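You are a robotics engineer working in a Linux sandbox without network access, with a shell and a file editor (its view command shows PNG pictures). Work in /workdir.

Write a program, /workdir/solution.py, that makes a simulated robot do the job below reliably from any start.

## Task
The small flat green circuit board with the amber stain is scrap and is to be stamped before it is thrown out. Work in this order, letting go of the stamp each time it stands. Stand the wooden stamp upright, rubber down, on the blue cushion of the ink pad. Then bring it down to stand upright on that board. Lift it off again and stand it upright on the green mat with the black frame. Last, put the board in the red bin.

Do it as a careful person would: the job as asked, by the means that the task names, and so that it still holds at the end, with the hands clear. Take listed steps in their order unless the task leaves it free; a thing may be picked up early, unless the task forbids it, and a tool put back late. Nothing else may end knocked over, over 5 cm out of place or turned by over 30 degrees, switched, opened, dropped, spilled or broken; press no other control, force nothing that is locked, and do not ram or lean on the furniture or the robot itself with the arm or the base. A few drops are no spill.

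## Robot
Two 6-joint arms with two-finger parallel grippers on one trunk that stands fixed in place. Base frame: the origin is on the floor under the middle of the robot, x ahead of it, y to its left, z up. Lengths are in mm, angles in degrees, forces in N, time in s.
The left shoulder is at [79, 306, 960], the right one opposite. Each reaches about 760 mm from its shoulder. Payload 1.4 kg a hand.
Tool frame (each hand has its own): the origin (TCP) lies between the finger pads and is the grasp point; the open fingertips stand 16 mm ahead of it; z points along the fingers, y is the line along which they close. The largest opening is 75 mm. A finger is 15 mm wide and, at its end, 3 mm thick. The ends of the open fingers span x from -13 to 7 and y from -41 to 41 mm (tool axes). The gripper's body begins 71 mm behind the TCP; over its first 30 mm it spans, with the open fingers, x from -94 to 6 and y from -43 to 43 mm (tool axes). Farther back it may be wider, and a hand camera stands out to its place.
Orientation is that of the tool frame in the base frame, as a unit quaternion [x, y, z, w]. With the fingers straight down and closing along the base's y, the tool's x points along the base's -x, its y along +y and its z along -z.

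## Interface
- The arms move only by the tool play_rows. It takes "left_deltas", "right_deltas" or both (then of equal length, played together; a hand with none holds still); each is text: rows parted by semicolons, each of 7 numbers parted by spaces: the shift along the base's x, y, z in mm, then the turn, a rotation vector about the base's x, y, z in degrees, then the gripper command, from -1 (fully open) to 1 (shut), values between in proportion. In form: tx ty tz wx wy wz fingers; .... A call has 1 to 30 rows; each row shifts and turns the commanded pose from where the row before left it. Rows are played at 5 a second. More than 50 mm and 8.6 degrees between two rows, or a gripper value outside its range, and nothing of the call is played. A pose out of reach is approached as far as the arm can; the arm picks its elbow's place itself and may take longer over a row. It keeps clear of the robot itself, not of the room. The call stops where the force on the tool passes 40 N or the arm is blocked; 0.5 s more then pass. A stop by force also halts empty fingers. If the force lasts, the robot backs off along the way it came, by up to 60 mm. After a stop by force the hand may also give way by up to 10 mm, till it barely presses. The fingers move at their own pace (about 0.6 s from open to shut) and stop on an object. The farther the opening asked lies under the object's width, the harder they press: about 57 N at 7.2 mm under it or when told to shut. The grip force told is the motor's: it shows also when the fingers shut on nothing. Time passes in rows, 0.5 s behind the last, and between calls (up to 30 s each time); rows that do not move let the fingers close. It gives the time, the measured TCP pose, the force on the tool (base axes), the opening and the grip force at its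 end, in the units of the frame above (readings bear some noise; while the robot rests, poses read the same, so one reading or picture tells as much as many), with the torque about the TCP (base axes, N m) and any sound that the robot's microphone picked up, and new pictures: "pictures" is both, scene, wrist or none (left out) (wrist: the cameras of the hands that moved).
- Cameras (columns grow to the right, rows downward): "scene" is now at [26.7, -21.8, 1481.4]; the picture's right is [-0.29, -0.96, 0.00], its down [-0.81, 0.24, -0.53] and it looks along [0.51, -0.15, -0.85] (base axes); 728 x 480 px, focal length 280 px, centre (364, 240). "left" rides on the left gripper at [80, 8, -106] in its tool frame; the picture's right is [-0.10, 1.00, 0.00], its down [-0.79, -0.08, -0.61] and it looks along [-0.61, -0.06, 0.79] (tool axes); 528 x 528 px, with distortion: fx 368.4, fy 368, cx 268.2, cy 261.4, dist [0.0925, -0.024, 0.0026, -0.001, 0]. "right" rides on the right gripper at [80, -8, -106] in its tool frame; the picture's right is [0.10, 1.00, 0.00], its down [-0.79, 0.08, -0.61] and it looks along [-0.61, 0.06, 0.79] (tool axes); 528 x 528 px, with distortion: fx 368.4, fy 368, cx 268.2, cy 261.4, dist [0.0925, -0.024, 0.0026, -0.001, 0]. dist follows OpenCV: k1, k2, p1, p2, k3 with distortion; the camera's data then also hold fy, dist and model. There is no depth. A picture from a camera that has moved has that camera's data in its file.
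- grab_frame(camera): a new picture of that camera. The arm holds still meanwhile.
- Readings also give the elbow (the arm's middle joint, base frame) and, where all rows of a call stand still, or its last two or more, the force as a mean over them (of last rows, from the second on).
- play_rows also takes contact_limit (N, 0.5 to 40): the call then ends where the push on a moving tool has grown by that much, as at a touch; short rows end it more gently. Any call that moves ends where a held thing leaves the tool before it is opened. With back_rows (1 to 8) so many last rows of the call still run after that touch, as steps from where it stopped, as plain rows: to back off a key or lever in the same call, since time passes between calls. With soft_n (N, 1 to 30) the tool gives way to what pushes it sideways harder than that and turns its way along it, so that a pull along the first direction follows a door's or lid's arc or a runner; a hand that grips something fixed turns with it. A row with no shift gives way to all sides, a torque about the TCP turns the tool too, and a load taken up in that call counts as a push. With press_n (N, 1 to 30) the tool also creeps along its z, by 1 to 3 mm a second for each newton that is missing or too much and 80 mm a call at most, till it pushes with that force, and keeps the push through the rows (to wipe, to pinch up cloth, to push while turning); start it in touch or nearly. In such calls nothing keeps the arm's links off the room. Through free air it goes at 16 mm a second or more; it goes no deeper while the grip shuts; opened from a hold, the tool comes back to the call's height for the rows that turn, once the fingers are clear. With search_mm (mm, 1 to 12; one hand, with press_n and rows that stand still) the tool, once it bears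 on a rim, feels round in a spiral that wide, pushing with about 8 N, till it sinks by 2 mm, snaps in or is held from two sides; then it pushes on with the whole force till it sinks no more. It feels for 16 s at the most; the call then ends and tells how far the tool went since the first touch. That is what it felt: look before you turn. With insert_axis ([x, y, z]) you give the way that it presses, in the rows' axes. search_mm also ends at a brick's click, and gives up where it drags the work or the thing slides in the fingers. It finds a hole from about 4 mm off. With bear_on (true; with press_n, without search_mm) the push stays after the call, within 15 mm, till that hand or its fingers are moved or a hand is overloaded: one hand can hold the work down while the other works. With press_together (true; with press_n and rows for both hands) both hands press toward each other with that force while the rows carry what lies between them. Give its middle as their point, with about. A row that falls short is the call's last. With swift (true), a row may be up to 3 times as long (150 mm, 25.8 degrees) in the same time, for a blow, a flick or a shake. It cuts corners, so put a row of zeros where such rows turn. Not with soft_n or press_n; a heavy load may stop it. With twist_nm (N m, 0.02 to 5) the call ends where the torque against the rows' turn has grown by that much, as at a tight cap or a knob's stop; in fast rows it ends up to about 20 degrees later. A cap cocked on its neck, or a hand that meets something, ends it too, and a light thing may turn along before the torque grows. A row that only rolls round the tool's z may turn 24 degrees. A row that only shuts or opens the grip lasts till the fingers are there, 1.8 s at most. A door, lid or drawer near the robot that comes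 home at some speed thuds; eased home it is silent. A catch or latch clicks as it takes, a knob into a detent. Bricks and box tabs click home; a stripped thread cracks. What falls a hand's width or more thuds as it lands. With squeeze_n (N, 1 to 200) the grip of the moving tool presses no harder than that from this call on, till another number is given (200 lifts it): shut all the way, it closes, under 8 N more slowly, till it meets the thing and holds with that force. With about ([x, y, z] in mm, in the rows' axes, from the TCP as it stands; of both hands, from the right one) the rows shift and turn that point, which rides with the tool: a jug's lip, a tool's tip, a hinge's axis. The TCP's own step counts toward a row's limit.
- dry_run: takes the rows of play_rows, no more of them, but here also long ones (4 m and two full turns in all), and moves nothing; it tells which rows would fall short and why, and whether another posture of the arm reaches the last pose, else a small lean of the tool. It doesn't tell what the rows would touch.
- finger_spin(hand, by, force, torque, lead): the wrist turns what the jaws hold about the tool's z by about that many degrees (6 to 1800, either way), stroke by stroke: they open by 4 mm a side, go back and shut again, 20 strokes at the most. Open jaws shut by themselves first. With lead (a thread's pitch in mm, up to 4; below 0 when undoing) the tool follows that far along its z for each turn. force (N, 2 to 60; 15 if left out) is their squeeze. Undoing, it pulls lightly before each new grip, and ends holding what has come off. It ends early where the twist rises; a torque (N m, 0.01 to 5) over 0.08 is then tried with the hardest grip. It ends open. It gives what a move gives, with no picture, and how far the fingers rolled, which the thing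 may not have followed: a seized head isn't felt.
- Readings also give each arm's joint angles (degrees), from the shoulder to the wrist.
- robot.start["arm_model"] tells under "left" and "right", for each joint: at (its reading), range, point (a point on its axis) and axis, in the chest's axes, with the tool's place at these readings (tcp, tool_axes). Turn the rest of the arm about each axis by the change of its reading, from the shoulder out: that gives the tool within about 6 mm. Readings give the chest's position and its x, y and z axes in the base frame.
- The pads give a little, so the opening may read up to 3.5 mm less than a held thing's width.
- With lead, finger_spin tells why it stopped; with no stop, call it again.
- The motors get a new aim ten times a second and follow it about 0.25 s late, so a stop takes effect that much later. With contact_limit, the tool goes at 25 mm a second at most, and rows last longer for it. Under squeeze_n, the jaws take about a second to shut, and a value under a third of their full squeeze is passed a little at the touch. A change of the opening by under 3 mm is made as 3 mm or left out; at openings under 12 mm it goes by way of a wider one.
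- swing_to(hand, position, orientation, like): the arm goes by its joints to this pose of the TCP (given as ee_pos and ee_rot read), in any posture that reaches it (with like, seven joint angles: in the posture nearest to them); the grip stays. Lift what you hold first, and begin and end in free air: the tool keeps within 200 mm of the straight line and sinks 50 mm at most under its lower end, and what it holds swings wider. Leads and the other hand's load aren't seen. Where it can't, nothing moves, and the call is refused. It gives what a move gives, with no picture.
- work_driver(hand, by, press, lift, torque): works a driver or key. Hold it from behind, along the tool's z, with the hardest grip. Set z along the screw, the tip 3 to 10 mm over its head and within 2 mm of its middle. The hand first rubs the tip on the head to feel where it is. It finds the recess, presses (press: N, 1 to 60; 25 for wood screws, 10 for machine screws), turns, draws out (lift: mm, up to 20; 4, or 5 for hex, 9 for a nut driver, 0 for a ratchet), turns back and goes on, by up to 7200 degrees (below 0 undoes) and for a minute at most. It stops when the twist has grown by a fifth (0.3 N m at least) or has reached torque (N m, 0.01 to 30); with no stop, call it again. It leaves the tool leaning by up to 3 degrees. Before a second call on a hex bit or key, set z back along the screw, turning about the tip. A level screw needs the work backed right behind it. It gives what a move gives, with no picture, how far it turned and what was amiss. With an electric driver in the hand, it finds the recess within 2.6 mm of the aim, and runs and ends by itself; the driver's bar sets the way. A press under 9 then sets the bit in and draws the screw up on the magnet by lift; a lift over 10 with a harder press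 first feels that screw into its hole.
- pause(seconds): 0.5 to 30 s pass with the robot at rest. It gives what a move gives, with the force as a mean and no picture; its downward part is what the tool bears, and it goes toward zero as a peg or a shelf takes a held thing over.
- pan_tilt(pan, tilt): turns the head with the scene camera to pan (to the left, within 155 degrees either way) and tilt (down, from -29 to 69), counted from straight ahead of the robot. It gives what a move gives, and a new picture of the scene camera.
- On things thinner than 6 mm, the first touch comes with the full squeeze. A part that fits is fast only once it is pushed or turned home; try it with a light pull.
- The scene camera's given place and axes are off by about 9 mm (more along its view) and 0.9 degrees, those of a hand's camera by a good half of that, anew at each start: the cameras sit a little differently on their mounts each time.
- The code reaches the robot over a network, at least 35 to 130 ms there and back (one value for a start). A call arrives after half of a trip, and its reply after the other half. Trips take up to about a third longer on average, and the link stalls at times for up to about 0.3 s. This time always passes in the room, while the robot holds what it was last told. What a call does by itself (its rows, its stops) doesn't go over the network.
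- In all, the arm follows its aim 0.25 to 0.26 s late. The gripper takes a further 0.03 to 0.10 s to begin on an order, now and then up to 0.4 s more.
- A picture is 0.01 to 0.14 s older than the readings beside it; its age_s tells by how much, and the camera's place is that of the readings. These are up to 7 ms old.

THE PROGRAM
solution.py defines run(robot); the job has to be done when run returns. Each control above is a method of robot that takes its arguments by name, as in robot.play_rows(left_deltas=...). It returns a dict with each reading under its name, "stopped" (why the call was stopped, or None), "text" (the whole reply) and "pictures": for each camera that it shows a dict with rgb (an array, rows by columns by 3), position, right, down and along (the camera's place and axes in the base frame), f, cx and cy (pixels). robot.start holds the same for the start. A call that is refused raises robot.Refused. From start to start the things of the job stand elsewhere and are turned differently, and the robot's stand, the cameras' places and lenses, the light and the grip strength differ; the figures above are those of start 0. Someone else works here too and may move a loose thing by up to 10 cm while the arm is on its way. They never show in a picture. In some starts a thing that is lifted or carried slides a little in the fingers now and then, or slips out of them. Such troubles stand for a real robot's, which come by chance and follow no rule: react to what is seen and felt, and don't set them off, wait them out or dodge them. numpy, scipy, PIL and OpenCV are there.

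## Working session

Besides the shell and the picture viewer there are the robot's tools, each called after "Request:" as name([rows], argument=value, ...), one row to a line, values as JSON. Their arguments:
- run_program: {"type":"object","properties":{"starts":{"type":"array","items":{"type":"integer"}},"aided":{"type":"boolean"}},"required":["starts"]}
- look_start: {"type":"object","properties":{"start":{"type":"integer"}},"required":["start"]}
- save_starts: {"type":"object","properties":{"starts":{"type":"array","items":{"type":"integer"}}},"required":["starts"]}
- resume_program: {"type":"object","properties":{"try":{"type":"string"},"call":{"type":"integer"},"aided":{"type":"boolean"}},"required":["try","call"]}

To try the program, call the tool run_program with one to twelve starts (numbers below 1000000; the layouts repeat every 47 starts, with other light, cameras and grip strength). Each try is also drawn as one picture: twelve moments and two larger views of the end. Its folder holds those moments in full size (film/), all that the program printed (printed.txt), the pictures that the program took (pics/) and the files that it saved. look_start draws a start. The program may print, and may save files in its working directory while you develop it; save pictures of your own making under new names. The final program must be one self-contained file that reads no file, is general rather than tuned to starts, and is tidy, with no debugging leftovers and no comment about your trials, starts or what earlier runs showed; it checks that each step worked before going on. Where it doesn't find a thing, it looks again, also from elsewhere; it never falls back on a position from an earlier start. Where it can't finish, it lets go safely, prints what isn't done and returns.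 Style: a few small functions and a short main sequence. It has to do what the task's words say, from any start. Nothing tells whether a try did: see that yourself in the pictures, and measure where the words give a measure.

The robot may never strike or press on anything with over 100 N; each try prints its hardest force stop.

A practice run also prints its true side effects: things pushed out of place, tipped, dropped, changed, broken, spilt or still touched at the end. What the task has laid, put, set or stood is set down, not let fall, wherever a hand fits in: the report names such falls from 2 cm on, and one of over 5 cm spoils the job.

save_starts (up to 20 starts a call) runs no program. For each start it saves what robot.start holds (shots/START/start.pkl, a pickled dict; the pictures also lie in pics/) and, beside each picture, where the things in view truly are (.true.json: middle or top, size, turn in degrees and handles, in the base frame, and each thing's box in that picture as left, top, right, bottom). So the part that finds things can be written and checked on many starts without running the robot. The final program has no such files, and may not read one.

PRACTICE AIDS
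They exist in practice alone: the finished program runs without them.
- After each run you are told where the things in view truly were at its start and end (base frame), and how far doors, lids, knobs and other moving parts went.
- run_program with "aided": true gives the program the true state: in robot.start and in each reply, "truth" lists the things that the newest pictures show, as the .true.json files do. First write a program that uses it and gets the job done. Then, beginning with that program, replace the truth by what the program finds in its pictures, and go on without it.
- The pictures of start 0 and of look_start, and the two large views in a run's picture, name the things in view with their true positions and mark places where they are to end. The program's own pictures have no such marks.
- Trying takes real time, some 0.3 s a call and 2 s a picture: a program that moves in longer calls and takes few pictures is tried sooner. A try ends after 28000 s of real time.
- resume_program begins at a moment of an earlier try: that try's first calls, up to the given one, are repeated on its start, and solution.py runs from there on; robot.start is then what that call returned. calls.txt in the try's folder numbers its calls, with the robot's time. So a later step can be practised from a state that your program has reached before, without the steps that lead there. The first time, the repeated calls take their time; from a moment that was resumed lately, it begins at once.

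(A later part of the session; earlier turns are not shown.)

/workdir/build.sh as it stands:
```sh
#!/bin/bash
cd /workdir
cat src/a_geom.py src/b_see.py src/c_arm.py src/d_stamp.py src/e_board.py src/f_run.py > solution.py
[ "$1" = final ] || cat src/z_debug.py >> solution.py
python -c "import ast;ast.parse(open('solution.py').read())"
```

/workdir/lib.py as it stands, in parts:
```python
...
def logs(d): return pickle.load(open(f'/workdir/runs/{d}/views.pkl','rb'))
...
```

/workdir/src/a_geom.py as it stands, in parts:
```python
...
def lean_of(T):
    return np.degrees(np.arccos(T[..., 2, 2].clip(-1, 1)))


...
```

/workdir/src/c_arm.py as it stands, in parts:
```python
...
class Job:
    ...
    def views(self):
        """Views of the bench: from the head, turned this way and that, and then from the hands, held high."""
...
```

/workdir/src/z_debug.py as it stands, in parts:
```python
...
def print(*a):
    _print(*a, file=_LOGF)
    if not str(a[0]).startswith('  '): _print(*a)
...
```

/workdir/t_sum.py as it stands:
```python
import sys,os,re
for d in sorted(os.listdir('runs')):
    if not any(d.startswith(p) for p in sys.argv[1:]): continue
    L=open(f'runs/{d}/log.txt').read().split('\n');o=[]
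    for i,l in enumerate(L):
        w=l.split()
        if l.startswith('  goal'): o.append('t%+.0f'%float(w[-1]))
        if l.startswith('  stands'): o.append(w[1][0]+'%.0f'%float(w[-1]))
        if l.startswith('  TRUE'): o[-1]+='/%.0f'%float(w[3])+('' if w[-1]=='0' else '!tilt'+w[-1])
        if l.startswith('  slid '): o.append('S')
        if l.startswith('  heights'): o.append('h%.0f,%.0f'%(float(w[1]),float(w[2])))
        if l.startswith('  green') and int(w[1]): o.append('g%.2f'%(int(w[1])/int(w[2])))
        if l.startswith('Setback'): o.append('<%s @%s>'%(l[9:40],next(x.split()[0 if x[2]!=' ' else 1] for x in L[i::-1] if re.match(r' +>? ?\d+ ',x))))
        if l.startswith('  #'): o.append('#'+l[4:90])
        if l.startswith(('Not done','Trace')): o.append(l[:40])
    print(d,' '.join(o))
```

Request:
run_program(starts=[24,33,34,36,5,6], aided=true)

```text
start 24: the program ran to its end; ended at 326 s after 220 calls; force stops 0; side effects: none; picture: runs/025_start24/film.png
truly, at the start (base frame, mm): rubber stamp middle [455.0, 190.0, 924.0], turned -15.0 degrees; ink pad top [407.0, 63.0, 899.0], turned -81.0 degrees; freshly soldered board middle [389.0, -116.0, 887.0], turned -25.0 degrees; cleaning jig middle [690.0, -100.0, 889.0], turned -90.0 degrees; red reject bin top [481.0, -411.0, 888.0], turned -178.0 degrees; red reject bin middle [480.0, -411.0, 907.0], turned -178.0 degrees; route card middle [620.0, 350.0, 886.0], turned -90.0 degrees; ink pad middle [443.0, 68.0, 893.0], turned -81.0 degrees; hexagon socket middle [655.0, -431.0, 916.0], turned to 0.0 degrees (shut 0.0, open 360.0); grey screw dish middle [660.0, -330.0, 892.0], turned -90.0 degrees; driver spindle middle [655.0, -455.0, 916.0], slid to -0.0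 (shut 0.0, open 8.0); antistatic brush middle [576.0, 130.0, 902.0], turned -80.0 degrees; amber standoff driver middle [673.0, -570.0, 913.0], turned -180.0 degrees
truly, at the end (base frame, mm): rubber stamp middle [698.0, -92.0, 927.0], turned 3.0 degrees; ink pad top [407.0, 62.0, 899.0], turned -81.0 degrees; freshly soldered board middle [491.0, -405.0, 925.0], turned 0.0 degrees; cleaning jig middle [690.0, -100.0, 889.0], turned -90.0 degrees; red reject bin middle [491.0, -412.0, 907.0], turned 178.0 degrees
truly, parts that move: hexagon socket turns from 0 (shut) to 360 (open) degrees: 0 at the start, 0 to 0 on the way, 0 at the end; driver spindle slides from 0 (shut) to 8 (open) mm: -0 at the start, -0 to -0 on the way, -0 at the end; conveyor main switch turns from -45 (shut) to 45 (open) degrees: 45 at the start, 45 to 45 on the way, 45 at the end; bowl feeder switch turns from -12 (shut) to 12 (open) degrees: -12 at the start, -12 to -12 on the way, -12 at the end; feed rate dial turns from -45 (shut) to 45 (open) degrees: -45 at the start, -45 to -45 on the way, -45 at the end; green send button slides from 0 (shut) to 4 (open) mm: -0 at the start, -0 to -0 on the way, -0 at the end; red stop button slides from 0 (shut) to 4 (open) mm: -0 at the start, -0 to -0 on the way, -0 at the end; blue return button slides from 0 (shut) to 4 (open) mm: -0 at the start, -0 to -0 on the way, -0 at the end
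Setback: the stamp is not where it was.
Done.
end t 325.7 calls 220 cpu 31

start 33: the program ran to its end; ended at 396 s after 279 calls; force stops 0; side effects: none; picture: runs/025_start33/film.png
truly, at the start (base frame, mm): rubber stamp middle [349.0, 239.0, 924.0], turned 163.0 degrees; ink pad top [526.0, 192.0, 899.0], turned 74.0 degrees; freshly soldered board middle [477.0, -1.0, 887.0], turned -116.0 degrees; cleaning jig middle [690.0, -100.0, 889.0], turned -90.0 degrees; red reject bin top [419.0, -205.0, 888.0], turned -113.0 degrees; red reject bin middle [418.0, -206.0, 907.0], turned -113.0 degrees; ink pad middle [491.0, 202.0, 893.0], turned 74.0 degrees; route card middle [620.0, 350.0, 886.0], turned -90.0 degrees; hexagon socket middle [655.0, -431.0, 916.0], turned to 0.0 degrees (shut 0.0, open 360.0); grey screw dish middle [660.0, -330.0, 892.0], turned -90.0 degrees; driver spindle middle [655.0, -455.0, 916.0], slid to -0.0 (shut 0.0, open 8.0); antistatic brush middle [640.0, 192.0, 902.0], turned -80.0 degrees; amber standoff driver middle [673.0, -570.0, 913.0], turned -180.0 degrees
truly, at the end (base frame, mm): rubber stamp middle [705.0, -108.0, 927.0], turned -98.0 degrees; ink pad top [526.0, 192.0, 899.0], turned 74.0 degrees; freshly soldered board middle [408.0, -198.0, 925.0], turned -116.0 degrees; cleaning jig middle [690.0, -100.0, 889.0], turned -90.0 degrees
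truly, parts that move: hexagon socket turns from 0 (shut) to 360 (open) degrees: 0 at the start, 0 to 0 on the way, 0 at the end; driver spindle slides from 0 (shut) to 8 (open) mm: -0 at the start, -0 to -0 on the way, -0 at the end; feed rate dial turns from -45 (shut) to 45 (open) degrees: -45 at the start, -45 to -45 on the way, -45 at the end; bowl feeder switch turns from -12 (shut) to 12 (open) degrees: -12 at the start, -12 to -12 on the way, -12 at the end; conveyor main switch turns from -45 (shut) to 45 (open) degrees: 45 at the start, 45 to 45 on the way, 45 at the end; green send button slides from 0 (shut) to 4 (open) mm: -0 at the start, -0 to -0 on the way, -0 at the end; red stop button slides from 0 (shut) to 4 (open) mm: -0 at the start, -0 to -0 on the way, -0 at the end; blue return button slides from 0 (shut) to 4 (open) mm: -0 at the start, -0 to -0 on the way, -0 at the end
Setback: nothing was felt under the hand.
Setback: the board is not where it was.
Done.
end t 396.1 calls 279 cpu 35

start 34: the program ran to its end; ended at 320 s after 222 calls; force stops 0; side effects: none; picture: runs/025_start34/film.png
truly, at the start (base frame, mm): rubber stamp middle [513.0, 185.0, 924.0], turned 34.0 degrees; ink pad top [535.0, -37.0, 899.0], turned -21.0 degrees; freshly soldered board middle [477.0, -156.0, 887.0], turned -1.0 degrees; cleaning jig middle [740.0, -250.0, 889.0], turned -90.0 degrees; red reject bin top [486.0, -313.0, 888.0], turned 151.0 degrees; red reject bin middle [485.0, -312.0, 907.0], turned 151.0 degrees; ink pad middle [548.0, -3.0, 893.0], turned -21.0 degrees; route card middle [670.0, 200.0, 886.0], turned -90.0 degrees; grey screw dish middle [710.0, -480.0, 892.0], turned -90.0 degrees
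truly, at the end (base frame, mm): rubber stamp middle [742.0, -249.0, 927.0], turned -29.0 degrees; ink pad top [535.0, -37.0, 899.0], turned -21.0 degrees; freshly soldered board middle [491.0, -313.0, 924.0], turned -29.0 degrees; cleaning jig middle [740.0, -250.0, 889.0], turned -90.0 degrees; red reject bin middle [489.0, -318.0, 907.0], turned 150.0 degrees
truly, parts that move: feed rate dial turns from -45 (shut) to 45 (open) degrees: -45 at the start, -45 to -45 on the way, -45 at the end; conveyor main switch turns from -45 (shut) to 45 (open) degrees: 45 at the start, 45 to 45 on the way, 45 at the end; blue return button slides from 0 (shut) to 4 (open) mm: -0 at the start, -0 to -0 on the way, -0 at the end; red stop button slides from 0 (shut) to 4 (open) mm: -0 at the start, -0 to -0 on the way, -0 at the end; green send button slides from 0 (shut) to 4 (open) mm: -0 at the start, -0 to -0 on the way, -0 at the end; bowl feeder switch turns from -12 (shut) to 12 (open) degrees: -12 at the start, -12 to -12 on the way, -12 at the end; hexagon socket turns from 0 (shut) to 360 (open) degrees: 0 at the start, 0 to 0 on the way, 0 at the end; driver spindle slides from 0 (shut) to 8 (open) mm: -0 at the start, -0 to -0 on the way, -0 at the end
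Setback: the stamp does not stand upright on the mat.
Done.
end t 319.7 calls 221 cpu 25

start 36: the program ran to its end; ended at 309 s after 219 calls; force stops 0; side effects: none; picture: runs/025_start36/film.png
truly, at the start (base frame, mm): rubber stamp middle [541.0, 259.0, 924.0], turned 154.0 degrees; ink pad top [428.0, 98.0, 899.0], turned 5.0 degrees; freshly soldered board middle [505.0, -88.0, 887.0], turned 75.0 degrees; cleaning jig middle [690.0, -100.0, 889.0], turned -90.0 degrees; red reject bin top [513.0, -362.0, 888.0], turned 106.0 degrees; red reject bin middle [513.0, -361.0, 907.0], turned 106.0 degrees; ink pad middle [425.0, 134.0, 893.0], turned 5.0 degrees; route card middle [620.0, 350.0, 886.0], turned -90.0 degrees; hexagon socket middle [655.0, -431.0, 916.0], turned to 0.0 degrees (shut 0.0, open 360.0); grey screw dish middle [660.0, -330.0, 892.0], turned -90.0 degrees; driver spindle middle [655.0, -455.0, 916.0], slid to -0.0 (shut 0.0, open 8.0); amber standoff driver middle [673.0, -570.0, 913.0], turned -180.0 degrees; antistatic brush middle [640.0, 104.0, 902.0], turned -80.0 degrees
truly, at the end (base frame, mm): rubber stamp middle [686.0, -94.0, 927.0], turned -90.0 degrees; ink pad top [429.0, 98.0, 899.0], turned 6.0 degrees; freshly soldered board middle [521.0, -362.0, 924.0], turned 105.0 degrees; cleaning jig middle [690.0, -100.0, 889.0], turned -90.0 degrees; red reject bin middle [525.0, -362.0, 907.0], turned 105.0 degrees
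truly, parts that move: hexagon socket turns from 0 (shut) to 360 (open) degrees: 0 at the start, 0 to 0 on the way, 0 at the end; driver spindle slides from 0 (shut) to 8 (open) mm: -0 at the start, -0 to -0 on the way, -0 at the end; conveyor main switch turns from -45 (shut) to 45 (open) degrees: 45 at the start, 45 to 45 on the way, 45 at the end; green send button slides from 0 (shut) to 4 (open) mm: -0 at the start, -0 to -0 on the way, -0 at the end; red stop button slides from 0 (shut) to 4 (open) mm: -0 at the start, -0 to -0 on the way, -0 at the end; bowl feeder switch turns from -12 (shut) to 12 (open) degrees: -12 at the start, -12 to -12 on the way, -12 at the end; blue return button slides from 0 (shut) to 4 (open) mm: -0 at the start, -0 to -0 on the way, -0 at the end; feed rate dial turns from -45 (shut) to 45 (open) degrees: -45 at the start, -45 to -45 on the way, -45 at the end
Done.
end t 308.8 calls 219 cpu 29

start 5: the program ran to its end; ended at 328 s after 225 calls; force stops 0; side effects: none; picture: runs/025_start5/film.png
truly, at the start (base frame, mm): rubber stamp middle [429.0, 181.0, 924.0], turned -27.0 degrees; ink pad top [433.0, 43.0, 899.0], turned 176.0 degrees; freshly soldered board middle [400.0, -188.0, 887.0], turned 60.0 degrees; cleaning jig middle [690.0, -300.0, 889.0], turned -90.0 degrees; red reject bin top [400.0, -557.0, 888.0], turned -107.0 degrees; red reject bin middle [400.0, -558.0, 907.0], turned -107.0 degrees; route card middle [620.0, 150.0, 886.0], turned -90.0 degrees; ink pad middle [431.0, 7.0, 893.0], turned 176.0 degrees; grey screw dish middle [660.0, -530.0, 892.0], turned -90.0 degrees; antistatic brush middle [590.0, -70.0, 902.0], turned -80.0 degrees; hexagon socket middle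 [655.0, -631.0, 916.0], turned to 0.0 degrees (shut 0.0, open 360.0)
truly, at the end (base frame, mm): rubber stamp middle [705.0, -310.0, 927.0], turned 91.0 degrees; ink pad top [433.0, 43.0, 899.0], turned 176.0 degrees; freshly soldered board middle [412.0, -546.0, 923.0], turned -108.0 degrees; cleaning jig middle [690.0, -300.0, 889.0], turned -90.0 degrees; red reject bin top [408.0, -561.0, 888.0], turned -108.0 degrees; red reject bin middle [407.0, -562.0, 907.0], turned -108.0 degrees
truly, parts that move: hexagon socket turns from 0 (shut) to 360 (open) degrees: 0 at the start, 0 to 0 on the way, 0 at the end; conveyor main switch turns from -45 (shut) to 45 (open) degrees: 45 at the start, 45 to 45 on the way, 45 at the end; blue return button slides from 0 (shut) to 4 (open) mm: -0 at the start, -0 to -0 on the way, -0 at the end; red stop button slides from 0 (shut) to 4 (open) mm: -0 at the start, -0 to -0 on the way, -0 at the end; green send button slides from 0 (shut) to 4 (open) mm: -0 at the start, -0 to -0 on the way, -0 at the end; bowl feeder switch turns from -12 (shut) to 12 (open) degrees: -12 at the start, -12 to -12 on the way, -12 at the end; feed rate dial turns from -45 (shut) to 45 (open) degrees: -45 at the start, -45 to -45 on the way, -45 at the end; driver spindle slides from 0 (shut) to 8 (open) mm: -0 at the start, -0 to -0 on the way, -0 at the end
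Done.
end t 327.8 calls 225 cpu 24

start 6: the program ran to its end; ended at 353 s after 230 calls; force stops 0; side effects: none; picture: runs/025_start6/film.png
truly, at the start (base frame, mm): rubber stamp middle [527.0, 335.0, 924.0], turned -23.0 degrees; ink pad top [543.0, 113.0, 899.0], turned 90.0 degrees; freshly soldered board middle [431.0, -64.0, 887.0], turned 39.0 degrees; cleaning jig middle [690.0, -100.0, 889.0], turned -90.0 degrees; red reject bin top [463.0, -267.0, 888.0], turned 118.0 degrees; red reject bin middle [462.0, -266.0, 907.0], turned 118.0 degrees; route card middle [620.0, 350.0, 886.0], turned -90.0 degrees; ink pad middle [507.0, 113.0, 893.0], turned 90.0 degrees; hexagon socket middle [655.0, -431.0, 916.0], turned to 0.0 degrees (shut 0.0, open 360.0); grey screw dish middle [660.0, -330.0, 892.0], turned -90.0 degrees; driver spindle middle [655.0, -455.0, 916.0], slid to -0.0 (shut 0.0, open 8.0); antistatic brush middle [640.0, 194.0, 902.0], turned -80.0 degrees; amber standoff driver middle [673.0, -570.0, 913.0], turned -180.0 degrees
truly, at the end (base frame, mm): rubber stamp middle [699.0, -103.0, 927.0], turned -120.0 degrees; ink pad top [543.0, 113.0, 899.0], turned 90.0 degrees; freshly soldered board middle [463.0, -261.0, 925.0], turned -60.0 degrees; cleaning jig middle [690.0, -100.0, 889.0], turned -90.0 degrees; red reject bin middle [468.0, -264.0, 907.0], turned 120.0 degrees
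truly, parts that move: hexagon socket turns from 0 (shut) to 360 (open) degrees: 0 at the start, 0 to 0 on the way, 0 at the end; driver spindle slides from 0 (shut) to 8 (open) mm: -0 at the start, -0 to -0 on the way, -0 at the end; feed rate dial turns from -45 (shut) to 45 (open) degrees: -45 at the start, -45 to -45 on the way, -45 at the end; conveyor main switch turns from -45 (shut) to 45 (open) degrees: 45 at the start, 45 to 45 on the way, 45 at the end; green send button slides from 0 (shut) to 4 (open) mm: -0 at the start, -0 to -0 on the way, -0 at the end; red stop button slides from 0 (shut) to 4 (open) mm: -0 at the start, -0 to -0 on the way, -0 at the end; blue return button slides from 0 (shut) to 4 (open) mm: -0 at the start, -0 to -0 on the way, -0 at the end; bowl feeder switch turns from -12 (shut) to 12 (open) degrees: -12 at the start, -12 to -12 on the way, -12 at the end
Setback: the board is not where it was.
Done.
end t 352.9 calls 230 cpu 34
```

```bash
cd /workdir && python3 t_sum.py 025; grep -n -B28 -A12 "nothing was felt" runs/025_start33/log.txt | cut -c1-220
```

```text
025_start24 t+1 c14/15 t-1 b27/27 <the stamp is not where it was. @112> t-7 m12/13 S h-7,-3 g0.49
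025_start33 t+0 c2/10 t-1 b30/30 <nothing was felt under the hand @143> t-8 m13/18 <the board is not where it was. @202> S h-5,-4 g0.61
025_start34 t+1 c12/13 t-0 b34/33 t-7 m-1/2 <the stamp does not stand uprigh @122> t-6 m13/16 S h-5,-4 g0.53
025_start36 t-1 c13/12 t-0 b22/31 t-1 m31/33 S S h-7,-3 g0.50
025_start5 t+1 c10/11 t-2 b27/27 t-9 m22/21 S S h-5,-4 g0.27
025_start6 t+1 c9/10 t+1 b27/28 t-8 m13/15 <the board is not where it was. @141> S S h-8,-2 g0.55
121-   > 116 follow move settle [499.9  -9.7 936.2] lag [ 1.7  0.1 -1.4 -0.2  0.4  0.2] F [3.1 2.  1. ] w 74.9
122-   > 117 follow move settle [495.7 -10.5 932.7] lag [ 0.9  0.5 -7.3 -0.3  0.9  0.1] F [ 3.6  3.7 -0.5] w 74.9
123-   > 118 follow move settle [496.  -11.  937.2] lag [ 0.8  0.5 -8.5 -0.3  0.9  0.2] F [ 2.1  0.8 -1.3] w 74.9
124-  119 track stamp hand ov 0.77 [495.2 -12.3 887.5] yaw 63 lean 3.0 err [12.9 -9.3] -0 true z 890.0 tilt 0 
125-   > 120 follow move settle [494.4  -9.4 937.5] lag [ 0.5  0.2 -8.8 -0.4  0.9  0.4] F [ 1.8  0.2 -1.5] w 74.9
126-   > 121 follow move settle [494.4  -9.4 938.8] lag [ 0.1  0.  -9.4 -0.5  0.7  0.3] F [ 4.1  3.1 -1.2] w 74.9
127-   > 122 grip take_stamp stand_stamp [495.3  -8.7 941.9] lag [ 1.   0.7 -6.3 -0.1  0.5  0.1] F [2.  1.1 0.4] w 28.8
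128-   > 123 follow move take_stamp [493.5 -10.7 957.6] lag [ -0.8  -1.3 -14.6  -1.    1.3   0.2] F [ 1.2  0.  -3.9] w 28.8
129-  124 track stamp hand ov 0.83 [493.5 -13.2 905. ] yaw 60 lean 8.3 err [ 19.1 -11. ] -4 true z 904.0 tilt 1 
130-  place [0. 0.] -20 spare 28.0 ease 17.1
131-   > 126 follow travel set_stamp [ 686.7 -107.5  990.5] lag [-2.1  0.6  1.5 -0.   0.4 -0.2] F [-8.5 -2.6 -2.7] w 28.8
132-   > 127 follow move settle [ 697.1 -106.6  965.8] lag [-5.5  1.4 -2.4 -0.4  1.5 -0.2] F [-8.4 -2.8 -1. ] w 28.8
133-   > 128 follow move settle [ 704.  -108.6  970.9] lag [-3.6  0.7  0.6 -0.1  1.2 -0.1] F [-7.8 -2.3 -2. ] w 28.8
134-   > 129 follow move settle [ 704.9 -108.2  971.5] lag [-1.4  0.6  3.7  0.2  0.5  0.1] F [0.4 1.5 1. ] w 28.8
135-   > 130 follow move settle [ 701.8 -108.9  962.4] lag [-2.5 -0.3 -2.4  0.   0.7  0.2] F [1.2 1.2 0.1] w 28.8
136-  131 track stamp hand ov 0.76 [ 710.8 -110.7  908.9] yaw 75 lean 8.9 err [14.9 -4.3] -0 true z 911.0 tilt 8 
137-   > 132 follow move touch_down [ 712.2 -106.5  986. ] lag [-2.   2.2 23.8  0.4 -4.6  1.1] F [-2.6 -0.9  3.2] w 28.8
138-   > 133 follow move touch_down [ 707.2 -109.3  932.2] lag [ -7.   -0.6 -22.   -1.6   0.9   0.9] F [ 7.6  3.7 -0.8] w 28.8
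139-   > 134 follow move touch_down [ 709.9 -108.2  953.3] lag [-4.3  0.5  3.1 -0.6 -1.8  0.9] F [5.  2.7 1. ] w 28.8
140-   > 135 follow move touch_down [ 707.3 -109.3  941.5] lag [-6.9 -0.6 -4.7 -1.  -0.9  0.9] F [-10.7  -3.9  -2.9] w 28.8
141-   > 136 follow move touch_down [ 705.5 -109.6  941.3] lag [-8.7 -0.9 -0.9 -1.  -0.9  0.9] F [-9.5 -3.3 -2.6] w 28.8
142-   > 137 follow move touch_down [ 706.3 -109.2  939.9] lag [-7.9 -0.5  1.7 -0.9 -1.   1. ] F [-5.4 -2.7 -0.2] w 28.8
143-   > 138 follow move touch_down [ 706.6 -109.2  939.3] lag [-7.6 -0.5  5.1 -0.9 -1.3  0.9] F [-5.7 -1.3  0.9] w 28.8
144-   > 139 follow move touch_down [ 708.1 -109.   938.9] lag [-6.1 -0.3  8.7 -0.7 -1.9  0.9] F [-4.3 -1.6  2.3] w 28.8
145-   > 140 follow move touch_down [ 708.7 -109.   938.7] lag [-5.5 -0.3 12.5 -0.5 -2.1  0.8] F [-2.8 -0.5  2. ] w 28.8
146-   > 141 follow move touch_down [ 710.8 -108.2  938.7] lag [-3.4  0.5 16.5 -0.2 -3.   1. ] F [-1.8  0.4  2.8] w 28.8
147-   > 142 follow move touch_down [ 712.4 -107.4  938.9] lag [-1.8  1.3 20.7 -0.1 -3.5  0.9] F [-0.1 -0.3  3.7] w 28.8
148-   > 143 follow move touch_down [ 714.6 -107.   938.7] lag [ 0.4  1.7 24.5  0.2 -4.2  0.8] F [-3.3 -1.2  1.9] w 28.8
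149:Setback: nothing was felt under the hand.
150-   > 144 grip let_go let_go [ 188.8  528.3 1089. ] lag [-1.2 -1.7 -1.1  0.1  0.   0.1] F [ 1.1 -0.5 -0.4] w 74.5
151-   > 146 follow travel let_go [490.2 -12.  967.9] lag [ -4.1  -2.6 -10.3  -1.3  -0.3   1. ] F [ 2.7  2.9 -1.5] w 29.2
152-   > 147 follow let_go let_go [490.6 -10.9 952. ] lag [-3.7 -1.5  3.8 -0.4 -1.3  1. ] F [-0.2  0.   0.9] w 29.2
153-   > 148 grip let_go let_go [490.8 -10.5 952.1] lag [-3.5 -1.1  3.9 -0.2 -1.3  1. ] F [0.1 0.2 2.1] w 74.9
154-   > 149 follow let_go let_go [424.8   3.  982.2] lag [ -4.6  -1.1 -10.7  -1.4  -0.4   1.4] F [ 0.3  0.1 -2.3] w 74.9
155-   > 151 follow travel park [ 186.2 -530.9 1070.5] lag [-3.8 -0.9 -2.3 -1.5 -0.9  0.7] F [-0.9  3.1 -4. ] w 74.9
156-  152 find stamp head ov 0.83 [505.4  -9.5 884.6] yaw 71 lean 0.7 err [ 9.8 -7.7] 1 true z 890.0 tilt 0 
157-  152 track stamp head ov 0.82 [502.  -10.  888.6] yaw 70 lean 0.6 err [ 6.4 -7.9] -0 true z 890.0 tilt 0 
158-  plan mat right 0.55 tilt 65 -2
159-   > 154 follow travel take_stamp [429.6  12.2 976. ] lag [-5.7 -2.7  0.8 -0.5 -0.8  0.6] F [-1.8 -3.5  0.5] w 74.9
160-  155 track stamp hand ov 0.79 [511.6 -18.5 893.8] yaw 69 lean 3.6 err [ 15.4 -14.1] -1 true z 890.0 tilt 0 
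161-   > 156 follow move take_stamp [473.1  -3.3 970.3] lag [-4.7 -1.   7.2 -0.4 -2.   0.5] F [-3.1 -2.6  0. ] w 74.9
```

```bash
cd /workdir && grep -n -B32 -A6 "does not stand upright" runs/025_start34/log.txt | cut -c1-220
```

```text
99-   > 94 follow travel take_stamp [ 413.6 -171.1  988.9] lag [-1.6 -2.2 -0.5  0.   0.3 -0.7] F [-1.5 -1.4  0.5] w 75.1
100-  95 track stamp hand ov 0.88 [ 487.5 -152.8  891.8] yaw 0 lean 0.5 err [5.7 2. ] 0 true z 890.0 tilt 0 
101-   > 96 follow move take_stamp [ 445.  -162.   972.8] lag [-3.3 -0.2 -3.4 -0.1  0.7 -0.1] F [-3.8 -0.3 -0.9] w 75.1
102-  97 track stamp hand ov 0.80 [ 489.9 -153.5  890.9] yaw -1 lean 0.6 err [7.9 1.1] -1 true z 890.0 tilt 0 
103-   > 98 follow move settle [ 482.7 -154.   956.4] lag [-3.1  1.  -2.2 -0.1  0.7 -0.1] F [-4.8 -1.1  0.8] w 75.1
104-   > 99 follow move settle [ 485.1 -154.9  959.1] lag [-3.6  1.1 -1.4 -0.2  0.7 -0.3] F [-3.8 -0.1  0.3] w 75.1
105-  100 track stamp hand ov 0.81 [ 489.5 -152.5  890.4] yaw -2 lean 1.1 err [7. 2.] -2 true z 890.0 tilt 0 
106-   > 101 grip take_stamp stand_stamp [ 486.1 -154.5  959.6] lag [-2.6  1.5 -0.9 -0.1  0.6 -0. ] F [-2.5 -0.7 -0.1] w 29.2
107-   > 102 follow move take_stamp [ 484.5 -154.6  973. ] lag [ -2.9   0.6 -11.   -0.4   1.4   0.1] F [ 1.4  0.1 -2.8] w 29.2
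108-  103 track stamp hand ov 0.80 [ 488.2 -152.8  903.9] yaw -2 lean 0.8 err [7.3 3.7] -2 true z 902.0 tilt 1 
109-  place [0. 0.] -110 spare 19.0 ease 11.2
110-   > 105 follow travel set_stamp [ 737.  -247.6 1008.8] lag [-1.4  2.8  2.1 -0.1 -0.2  0.5] F [-9.3 -2.  -2.7] w 29.2
111-   > 106 follow move settle [ 750.2 -249.   986.2] lag [-1.7  2.8  0.9 -0.1  0.3  0.4] F [-14.8  -1.3  -2.3] w 29.2
112-   > 107 follow move settle [ 751.9 -251.7  986.5] lag [-1.6  2.5  2.1 -0.2  0.2  0.5] F [-0.6  0.9 -0.3] w 29.2
113-  108 track stamp hand ov 0.81 [ 756.2 -252.1  917.2] yaw -20 lean 0.4 err [ 5.9 -0. ] -2 true z 915.0 tilt 1 
114-   > 109 follow move touch_down [ 753.2 -251.8  978.7] lag [-0.5  2.5  4.1 -0.2  0.   0.2] F [1.9 0.1 0.5] w 29.2
115-   > 110 follow move touch_down [ 753.2 -251.9  960.3] lag [-0.5  2.4 -6.3 -0.3  0.9  0.2] F [6.4 1.3 2.2] w 29.2
116-   > 111 follow move touch_down [ 754.8 -251.5  959.9] lag [ 1.1  2.8 -2.7 -0.3  0.3  0.3] F [7.9 0.4 1.4] w 29.2
117-   > 112 follow move touch_down [ 755.8 -251.3  959.4] lag [ 2.1  3.   0.8 -0.1 -0.5  0.3] F [7.8 1.3 1.7] w 29.2
118-   > 113 follow move touch_down [ 756.6 -251.4  959.2] lag [ 2.9  2.9  4.6 -0.1 -1.1  0.2] F [8.8 1.5 2. ] w 29.2
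119-   > 114 follow move touch_down [ 756.8 -251.5  959. ] lag [ 3.1  2.8  8.4 -0.  -1.5  0.2] F [7.3 0.9 1.9] w 29.2
120-   > 115 follow move touch_down [ 758.2 -251.5  958.7] lag [ 4.5  2.8 12.1  0.  -2.   0.2] F [5.8 0.7 1.7] w 29.2
121-   > 116 follow move touch_down [ 758.2 -251.4  958.6] lag [ 4.5  2.9 16.  -0.  -2.3  0.2] F [7.6 1.3 3.8] w 29.2
122-  goal [ 756.  -252.1  896.1] touched at -6.841997899641456
123-   > 117 follow relax set_stamp [ 758.2 -250.5  959.4] lag [ 0.   0.9  0.8  0.  -0.1  0.2] F [4.1 1.7 1.3] w 29.2
124-   > 118 grip set_stamp stand_stamp [ 758.2 -250.   959.4] lag [ 0.   1.4  0.8  0.1 -0.1  0.2] F [-0.9  0.1 -1. ] w 75.1
125-   > 119 follow move set_stamp [ 686.2 -244.4  981. ] lag [ 1.3 -1.5 -9.8 -0.4  1.2  0.1] F [ 6.   0.2 -0.1] w 75.1
126-   > 121 follow travel park [ 190.6 -529.5 1080.7] lag [ 0.6  0.5 -1.  -0.1 -0.  -0. ] F [ 0.4  2.3 -3.6] w 75.1
127-  122 find stamp head ov 0.58 [ 781.4 -258.3  885.6] yaw 161 lean 0.6 err [24.5 -5.9] -1 true z 888.0 tilt 0 
128-  122 track stamp head ov 0.75 [ 777.2 -256.8  888.3] yaw 161 lean 1.0 err [19.7 -4.3] -1 true z 888.0 tilt 0 
129-  stands mat spare -1.4
130-  TRUE mat spare 2.0 tilt 0
131:Setback: the stamp does not stand upright on the mat.
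132-   > 123 grip let_go let_go [ 190.4  530.5 1072.2] lag [ 0.4  0.5  0.2 -0.1 -0.3  0.1] F [ 0.  -0.5  0. ] w 74.8
133-  124 find stamp head ov 0.63 [ 775.4 -256.3  885.3] yaw 160 lean 0.5 err [18.1 -4. ] -2 true z 888.0 tilt 0 
134-  124 track stamp head ov 0.75 [ 777.7 -256.9  888.1] yaw 161 lean 1.3 err [20.  -4.4] -1 true z 888.0 tilt 0 
135-  plan mat right 1.22 tilt 70 5
136-   > 126 follow travel take_stamp [ 654.1 -321.1 1205.3] lag [-42.6 -70.6 223.9   0.8 -17.8  -5.4] F [-4.1 -0.6  0.5] w 75.1
137-   > 127 follow travel take_stamp [ 697.3 -251.8  989.8] lag [ 0.6 -1.3  8.4 -0.1 -0.7  0. ] F [-0.1 -1.2  1.5] w 75.1
```

```bash
cd /workdir && sed -n 126,136p runs/025_start33/calls.txt | cut -c1-900; cat t_sum.py
```

```text
126 175.2 s play_rows
127 176.4 s play_rows
128 177.4 s play_rows
129 178.4 s play_rows
130 179.3 s play_rows
131 179.4 s grab_frame
132 182.4 s play_rows
133 183.8 s play_rows
134 184.9 s play_rows
135 186.1 s play_rows
136 187.3 s play_rows
import sys,os,re
for d in sorted(os.listdir('runs')):
    if not any(d.startswith(p) for p in sys.argv[1:]): continue
    L=open(f'runs/{d}/log.txt').read().split('\n');o=[]
    for i,l in enumerate(L):
        w=l.split()
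        if l.startswith('  goal'): o.append('t%+.0f'%float(w[-1]))
        if l.startswith('  stands'): o.append(w[1][0]+'%.0f'%float(w[-1]))
        if l.startswith('  TRUE'): o[-1]+='/%.0f'%float(w[3])+('' if w[-1]=='0' else '!tilt'+w[-1])
        if l.startswith('  slid '): o.append('S')
        if l.startswith('  heights'): o.append('h%.0f,%.0f'%(float(w[1]),float(w[2])))
        if l.startswith('  green') and int(w[1]): o.append('g%.2f'%(int(w[1])/int(w[2])))
        if l.startswith('Setback'): o.append('<%s @%s>'%(l[9:40],next(x.split()[0 if x[2]!=' ' else 1] for x in L[i::-1] if re.match(r' +>? ?\d+ ',x))))
        if l.startswith('  #'): o.append('#'+l[4:90])
        if l.startswith(('Not done','Trace')): o.append(l[:40])
    print(d,' '.join(o))
```

```bash
cd /workdir && ls runs/025_start33/dbg | sed -n 1,60p | tr '\n' ' '; ls runs/025_start33/film; python3 - <<'E'
import cv2,glob,numpy as np
fs=sorted(glob.glob('runs/025_start33/dbg/124_*'))+sorted(glob.glob('runs/025_start33/dbg/131_*'))+sorted(glob.glob('runs/025_start33/dbg/119_*'))
cv2.imwrite('/tmp/a.png',np.hstack([cv2.imread(f) for f in fs]))
E
```

```text
005_bin4_scene.jpg 005_board2_scene.jpg 005_cushion1_scene.jpg 005_mat3_scene.jpg 005_stamp0_scene.jpg 005_stamp5_scene.jpg 014_board6.jpg 014_board7.jpg 014_board8.jpg 017_bin13_scene.jpg 017_board11_scene.jpg 017_cushion10_scene.jpg 017_mat12_scene.jpg 017_stamp14_scene.jpg 017_stamp9_scene.jpg 018_bin19_scene.jpg 018_board17_scene.jpg 018_cushion16_scene.jpg 018_mat18_scene.jpg 018_stamp15_scene.jpg 018_stamp20_scene.jpg 021_stamp21.jpg 023_stamp22.jpg 026_stamp23.jpg 030_stamp24.jpg 035_stamp25.jpg 038_cushion26.jpg 041_cushion27.jpg 045_stamp28.jpg 057_bin33_scene.jpg 057_board31_scene.jpg 057_cushion30_scene.jpg 057_mat32_scene.jpg 057_stamp29_scene.jpg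 057_stamp34_scene.jpg 058_bin39_scene.jpg 058_board37_scene.jpg 058_cushion36_scene.jpg 058_mat38_scene.jpg 058_stamp35_scene.jpg 058_stamp40_scene.jpg 061_stamp41.jpg 063_stamp42.jpg 066_stamp43.jpg 071_stamp44.jpg 076_stamp45.jpg 079_board46.jpg 082_board47.jpg 086_stamp48.jpg 097_bin53_scene.jpg 097_board51_scene.jpg 097_cushion50_scene.jpg 097_mat52_scene.jpg 097_stamp49_scene.jpg 097_stamp54_scene.jpg 098_bin59_scene.jpg 098_board57_scene.jpg 098_cushion56_scene.jpg 098_mat58_scene.jpg 098_stamp55_scene.jpg 00_0s.png
01_21s.png
02_51s.png
03_78s.png
04_97s.png
05_125s.png
06_168s.png
07_213s.png
08_253s.png
09_284s.png
10_361s.png
11_396s.png
```

View /tmp/a.png

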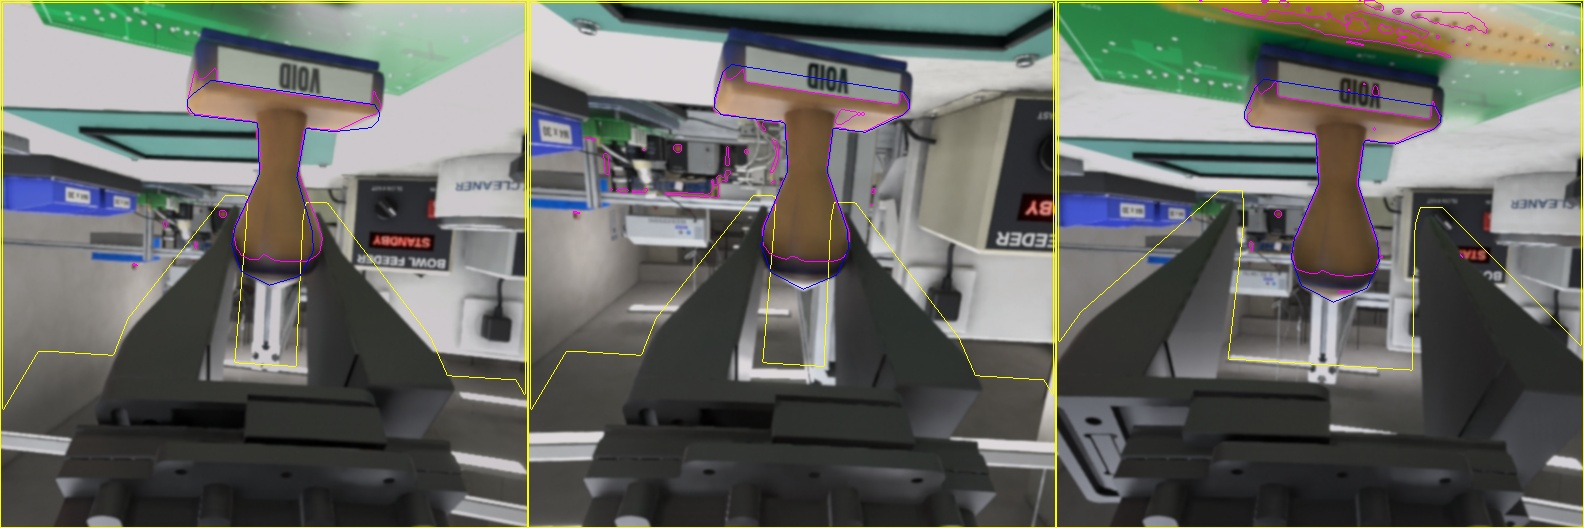

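```bash
cd /workdir && cat > solution.py <<'E'
import numpy as np
def run(robot):
    print(robot.start['text'][:900])
    for i in range(8):
        r=robot.pause(seconds=0.5)
        print(r['t'],r['right_ee_pos'],r['right_force'],r['right_joint angles'])
E
```

```text
(no output)
```

Request:
resume_program(try="025_start33", call=132)

```text
start 33: the program ran to its end; ended at 191 s after 8 calls; force stops 0; side effects: stamp is still touched; picture: runs/026_start33/film.png
truly, at the start (base frame, mm): rubber stamp middle [349.0, 239.0, 924.0], turned 163.0 degrees; ink pad top [526.0, 192.0, 899.0], turned 74.0 degrees; freshly soldered board middle [477.0, -1.0, 887.0], turned -116.0 degrees; cleaning jig middle [690.0, -100.0, 889.0], turned -90.0 degrees; red reject bin top [419.0, -205.0, 888.0], turned -113.0 degrees; red reject bin middle [418.0, -206.0, 907.0], turned -113.0 degrees; ink pad middle [491.0, 202.0, 893.0], turned 74.0 degrees; route card middle [620.0, 350.0, 886.0], turned -90.0 degrees; hexagon socket middle [655.0, -431.0, 916.0], turned to 0.0 degrees (shut 0.0, open 360.0); grey screw dish middle [660.0, -330.0, 892.0], turned -90.0 degrees; driver spindle middle [655.0, -455.0, 916.0], slid to -0.0 (shut 0.0, open 8.0); antistatic brush middle [640.0, 192.0, 902.0], turned -80.0 degrees; amber standoff driver middle [673.0, -570.0, 913.0], turned -180.0 degrees
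truly, at the end (base frame, mm): rubber stamp middle [702.0, -100.0, 960.0], turned -108.0 degrees; ink pad top [526.0, 192.0, 899.0], turned 74.0 degrees; freshly soldered board middle [477.0, -1.0, 887.0], turned -116.0 degrees; cleaning jig middle [690.0, -100.0, 889.0], turned -90.0 degrees; red reject bin top [419.0, -205.0, 888.0], turned -113.0 degrees; feed rate dial middle [841.0, 92.0, 928.0], turned to -45.0 degrees (shut -45.0, open 45.0); flux cleaner pot middle [760.0, 172.0, 918.0], turned -90.0 degrees; bowl feeder switch middle [845.0, 150.0, 927.0], turned to -12.0 degrees (shut -12.0, open 12.0); antistatic brush middle [640.0, 192.0, 902.0], turned -80.0 degrees; red reject bin middle [418.0, -206.0, 907.0], turned -113.0 degrees; brass standoff middle [858.0, -384.0, 919.0], turned -113.0 degrees; bowl controller cord middle [960.0, 115.0, 1027.0]; brass standoff middle [869.0, -388.0, 919.0], turned 46.0 degrees; hexagon socket middle [655.0, -431.0, 916.0], turned to 0.0 degrees (shut 0.0, open 360.0); spare standoff bin middle [841.0, -412.0, 935.0], turned -90.0 degrees; bowl controller plug middle [986.0, 90.0, 1100.0], turned -90.0 degrees
truly, parts that move: hexagon socket turns from 0 (shut) to 360 (open) degrees: 0 at the start, 0 to 0 on the way, 0 at the end; driver spindle slides from 0 (shut) to 8 (open) mm: -0 at the start, -0 to -0 on the way, -0 at the end; feed rate dial turns from -45 (shut) to 45 (open) degrees: -45 at the start, -45 to -45 on the way, -45 at the end; bowl feeder switch turns from -12 (shut) to 12 (open) degrees: -12 at the start, -12 to -12 on the way, -12 at the end; conveyor main switch turns from -45 (shut) to 45 (open) degrees: 45 at the start, 45 to 45 on the way, 45 at the end; green send button slides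 from 0 (shut) to 4 (open) mm: -0 at the start, -0 to -0 on the way, -0 at the end; red stop button slides from 0 (shut) to 4 (open) mm: -0 at the start, -0 to -0 on the way, -0 at the end; blue return button slides from 0 (shut) to 4 (open) mm: -0 at the start, -0 to -0 on the way, -0 at the end
t: 182.4
left_ee_pos: [189.0, 527.8, 1088.7]
left_ee_rot: [-0.486, 0.826, 0.119, 0.26]
left_force: [0.5, -0.7, -0.6]
left_wrist_torque: [-0.06, 0.0, 0.03]
left_grip_width: 74.5
left_finger_force: 0.1
left_joint angles: [-63.2, -18.1, 0.0, 97.7, 67.4, 85.6, -0.9]
left_elbow: [32.0, 244.9, 1210.8]
right_ee_pos: [712.1, -106.6, 986.0]
right_ee_rot: [0.034, 0.866, 0.013, 0.498]
right_force: [-3.1, -0.1, 3.5]
right_wrist_torque: [0.02, -0.08, 0.07]
right_grip_width: 28.8
right_finger_force: 58.0
right_joint angles: [19.9, 68.1, 0.0, 15.3, 38.5, 107.9, 14.5]
right_elbow: [308.9, -210.1, 1059.0]
right joints allow a turn about the tool's z of: [100.0, 0.0]
chest position: [0.1, 0.2, 960.0]
chest axes: [[1.0, 0.0, 0.0001], [0.0, 1.0, 0.0], [-0.0001, 0.0, 1.0]]
head pan, tilt: [0.0, 53.0]
183.5 [708.1, -108.9, 966.8] [-3.6, -1.4, 0.4] [19.9, 68.7, 0.0, 16.5, 39.6, 107.9, 14.5]
184.5 [708.1, -108.9, 966.8] [-2.2, -1.1, 0.4] [19.9, 68.7, 0.0, 16.4, 39.6, 107.9, 14.5]
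185.6 [708.1, -108.9, 966.8] [-3.6, -1.2, 1.5] [19.9, 68.7, 0.0, 16.4, 39.6, 107.9, 14.5]
186.7 [708.2, -108.9, 966.9] [-3.7, 0.1, 0.7] [19.9, 68.8, 0.0, 16.4, 39.6, 107.9, 14.5]
187.7 [708.2, -108.9, 966.9] [-3.6, -0.9, 1.3] [19.9, 68.8, 0.0, 16.4, 39.6, 107.9, 14.5]
188.8 [708.2, -108.9, 966.9] [-2.1, -0.6, 0.0] [19.9, 68.8, 0.0, 16.3, 39.6, 107.9, 14.5]
189.9 [708.3, -108.9, 966.9] [-3.3, -0.9, 0.8] [19.9, 68.8, 0.0, 16.3, 39.6, 107.9, 14.5]
190.9 [708.3, -108.9, 966.9] [-3.9, -0.8, 0.0] [19.9, 68.8, 0.0, 16.3, 39.6, 107.9, 14.5]
```

```bash
cd /workdir && ./build.sh && cat t_inhand.py lib.py t_track.py
```

```text
from lib import *
import os
for d in sorted(os.listdir('runs')):
    if not d.startswith(tuple(sys.argv[1:])) or not os.path.exists(f'runs/{d}/views.pkl'): continue
    o=[]
    for e in logs(d):
        if e['kind']=='track' and e['close'] and e['name']=='stamp' and tuple(e['args'][1])==(6,6,6,7,7,9):
            if e['T'] is None: o.append('None'); continue
            s=step(e['args'][0]@KNOB,e['T']@KNOB); o.append('%.0f/%.0f'%(norm(s[:3]),norm(s[3:])))
    print(d[2:],' '.join(o))
import sys,pickle,json,time,glob
exec(''.join(open(f'/workdir/src/{f}.py').read() for f in ('a_geom','b_see','c_arm','d_stamp','e_board')))
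np.set_printoptions(precision=1,suppress=True,linewidth=200)
def logs(d): return pickle.load(open(f'/workdir/runs/{d}/views.pkl','rb'))
def mkview(e):
    eye=Eye(1,1);eye.error,eye.cov=e['eye'][0].copy(),e['eye'][1].copy()
    v=View(e['pic'],eye,e['carrier'] if e['close'] else None,e['mount']);v.hidden=e['hidden'].copy();return v
def tpose(t,k):
    return shift(*t.get('top',t.get('centre'))[:2],t['foot_top_z'][0] if k=='stamp' else BENCH)@turn(z=t['yaw'])@shift(x=-3.5*(k=='bin'))
def overlay(v,name,T=None,rays=None):
    im=(v.rgb.clip(0,1.27)*200).astype(np.uint8)[...,::-1].copy()
    for m,c in ((v.hidden,(0,255,255)),(v.coloured(name),(255,0,255)),(None if T is None else v.draw(SHAPES[name],T),(255,0,0))):
        if m is not None: cv2.drawContours(im,cv2.findContours(m.astype(np.uint8),cv2.RETR_LIST,1)[0],-1,c,1)
    if rays is not None:
        for u in v.pixels(apply(v.pose(),np.c_[rays,np.ones(len(rays))]*100)): cv2.circle(im,tuple(u.round().astype(int)),1,(0,0,255),-1)
    return im
from lib import *
import os
ims=[]
for d in sorted(os.listdir('runs')):
    if not d.startswith(tuple(sys.argv[1:])) or not os.path.exists(f'runs/{d}/views.pkl'): continue
    for e in logs(d):
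        if e['kind']=='track' and e['close'] and e['T'] is None:
            v=mkview(e); v.last=None; T=track(v,e['name'],*e['args']); t=e['truth'][e['name']]
            print(d,e['n'],e['name'],v.last,None if T is None else ((T-tpose(t,e['name']))[:3,3],lean_of(T),wrap(yaw_of(T)-t['yaw'],180)),'guess off',distance(e['args'][0],tpose(t,e['name'])).round())
            if T is not None and len(ims)<3: ims.append(overlay(v,e['name'],T))
if ims: cv2.imwrite('v/a.png',np.hstack(ims))
```

```bash
cd /workdir && python3 t_inhand.py 02 019 | cut -c1-150; cat > t_ih2.py <<'E'
from lib import *
import os
for d in sorted(os.listdir('runs')):
    if not d.startswith(tuple(sys.argv[1:])) or not os.path.exists(f'runs/{d}/views.pkl'): continue
    for e in logs(d):
        if e['kind']=='track' and e['close'] and e['name']=='stamp' and tuple(e['args'][1])==(6,6,6,7,7,9) and e['T'] is not None:
            t=e['truth']['stamp']
            if abs(lean_of(e['T'])-t['tilt'])>4.5: print(d,e['n'],'seen',lean_of(e['T']).round(1),'guess',lean_of(e['args'][0]).round(1),'true',t['tilt'])
E
python3 t_ih2.py 02 019
```

```text
9_start13 2/3 1/2 0/0 1/1 2/1 0/0
9_start14 6/5 1/2 8/3 6/4 2/2 1/2
9_start15 1/1 0/1 1/0 0/1 4/2 2/1
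9_start16 3/0 3/2 4/1 1/0 1/2 2/2
9_start18 6/6 1/1 2/3 2/1 2/0 0/0
9_start19 3/1 0/0 1/0 0/0 2/1 0/0
9_start20 5/3 2/1 3/6 4/2 3/1 2/1
9_start21 1/1 2/2 6/6 2/4 1/1 0/0
9_start22 5/6 4/4 2/1 0/1 8/11 10/10
9_start23 3/2 1/2 2/1 2/1 2/1 1/0
0_start14 6/6 1/1 2/2 2/3 2/1 1/1
0_start22 2/2 2/2 1/1 0/1 1/1 1/0
0_start24 5/3 1/2 1/1 0/1
0_start25 1/1 0/0 1/1 1/0 9/10 2/2
0_start26 2/1 1/0 1/0 0/0 2/2 0/1
0_start27 1/0 4/1 2/1 0/0 1/1 0/2
0_start28 1/0 0/0 1/1 0/1 1/1 2/2
0_start29 2/1 1/0 2/1 0/0 1/0 0/0 1/2 1/1
0_start31 2/0 0/1 4/1 0/1 0/1 0/1
0_start32 2/3 4/4 4/1 3/1 1/1 0/0 4/0 0/0 2/1 0/1
3_start24 4/3 1/1 4/0 0/0 1/1 0/0
3_start25 1/0 0/1 1/1 1/0 2/0 0/0
3_start26 3/1 1/0 3/0 0/0 2/1 2/0
3_start31 1/1 0/1 1/1 1/1 1/1 0/1
3_start32 1/1 3/3 1/0 1/3
3_start33 1/1 3/3 2/0 0/0 1/1 0/1
3_start34 1/0 0/1 2/1 1/0 2/1 0/0 1/0 0/0
3_start35 1/1 2/1 3/1 1/1 1/1 4/1 1/1 0/1
3_start36 3/2 3/2 3/1 1/1 2/1 0/0
3_start37 3/2 1/1 4/2 1/1 2/1 3/1
5_start24 4/3 1/1 1/0 0/0 1/1 0/0
5_start33 1/1 1/1 1/1 0/0 9/9 10/9 2/2 5/9
5_start34 3/1 0/1 2/1 0/0 1/1 0/0 3/0 0/1
5_start36 2/1 3/2 5/1 3/2 3/1 1/0
5_start5 2/3 1/1 4/1 1/1 3/1 0/0
5_start6 4/1 0/0 0/0 0/0 1/0 1/1
019_start21 73 seen 5.7 guess 0.2 true 1
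019_start22 28 seen 5.5 guess 1.6 true 1
019_start22 94 seen 11.5 guess 2.3 true 2
020_start14 29 seen 4.6 guess 1.4 true 0
020_start14 36 seen 0.3 guess 0.2 true 6
020_start25 65 seen 5.4 guess 4.5 true 0
020_start25 101 seen 10.9 guess 1.4 true 2
020_start25 105 seen 0.5 guess 0.4 true 9
020_start26 97 seen 8.6 guess 8.5 true 1
020_start26 102 seen 0.5 guess 0.3 true 7
020_start31 64 seen 4.6 guess 4.3 true 0
023_start25 73 seen 5.2 guess 5.0 true 0
023_start26 109 seen 0.2 guess 0.3 true 6
023_start31 124 seen 0.4 guess 0.1 true 6
025_start33 124 seen 8.3 guess 3.5 true 1
025_start33 169 seen 9.2 guess 9.7 true 1
025_start33 175 seen 0.6 guess 0.5 true 10
```

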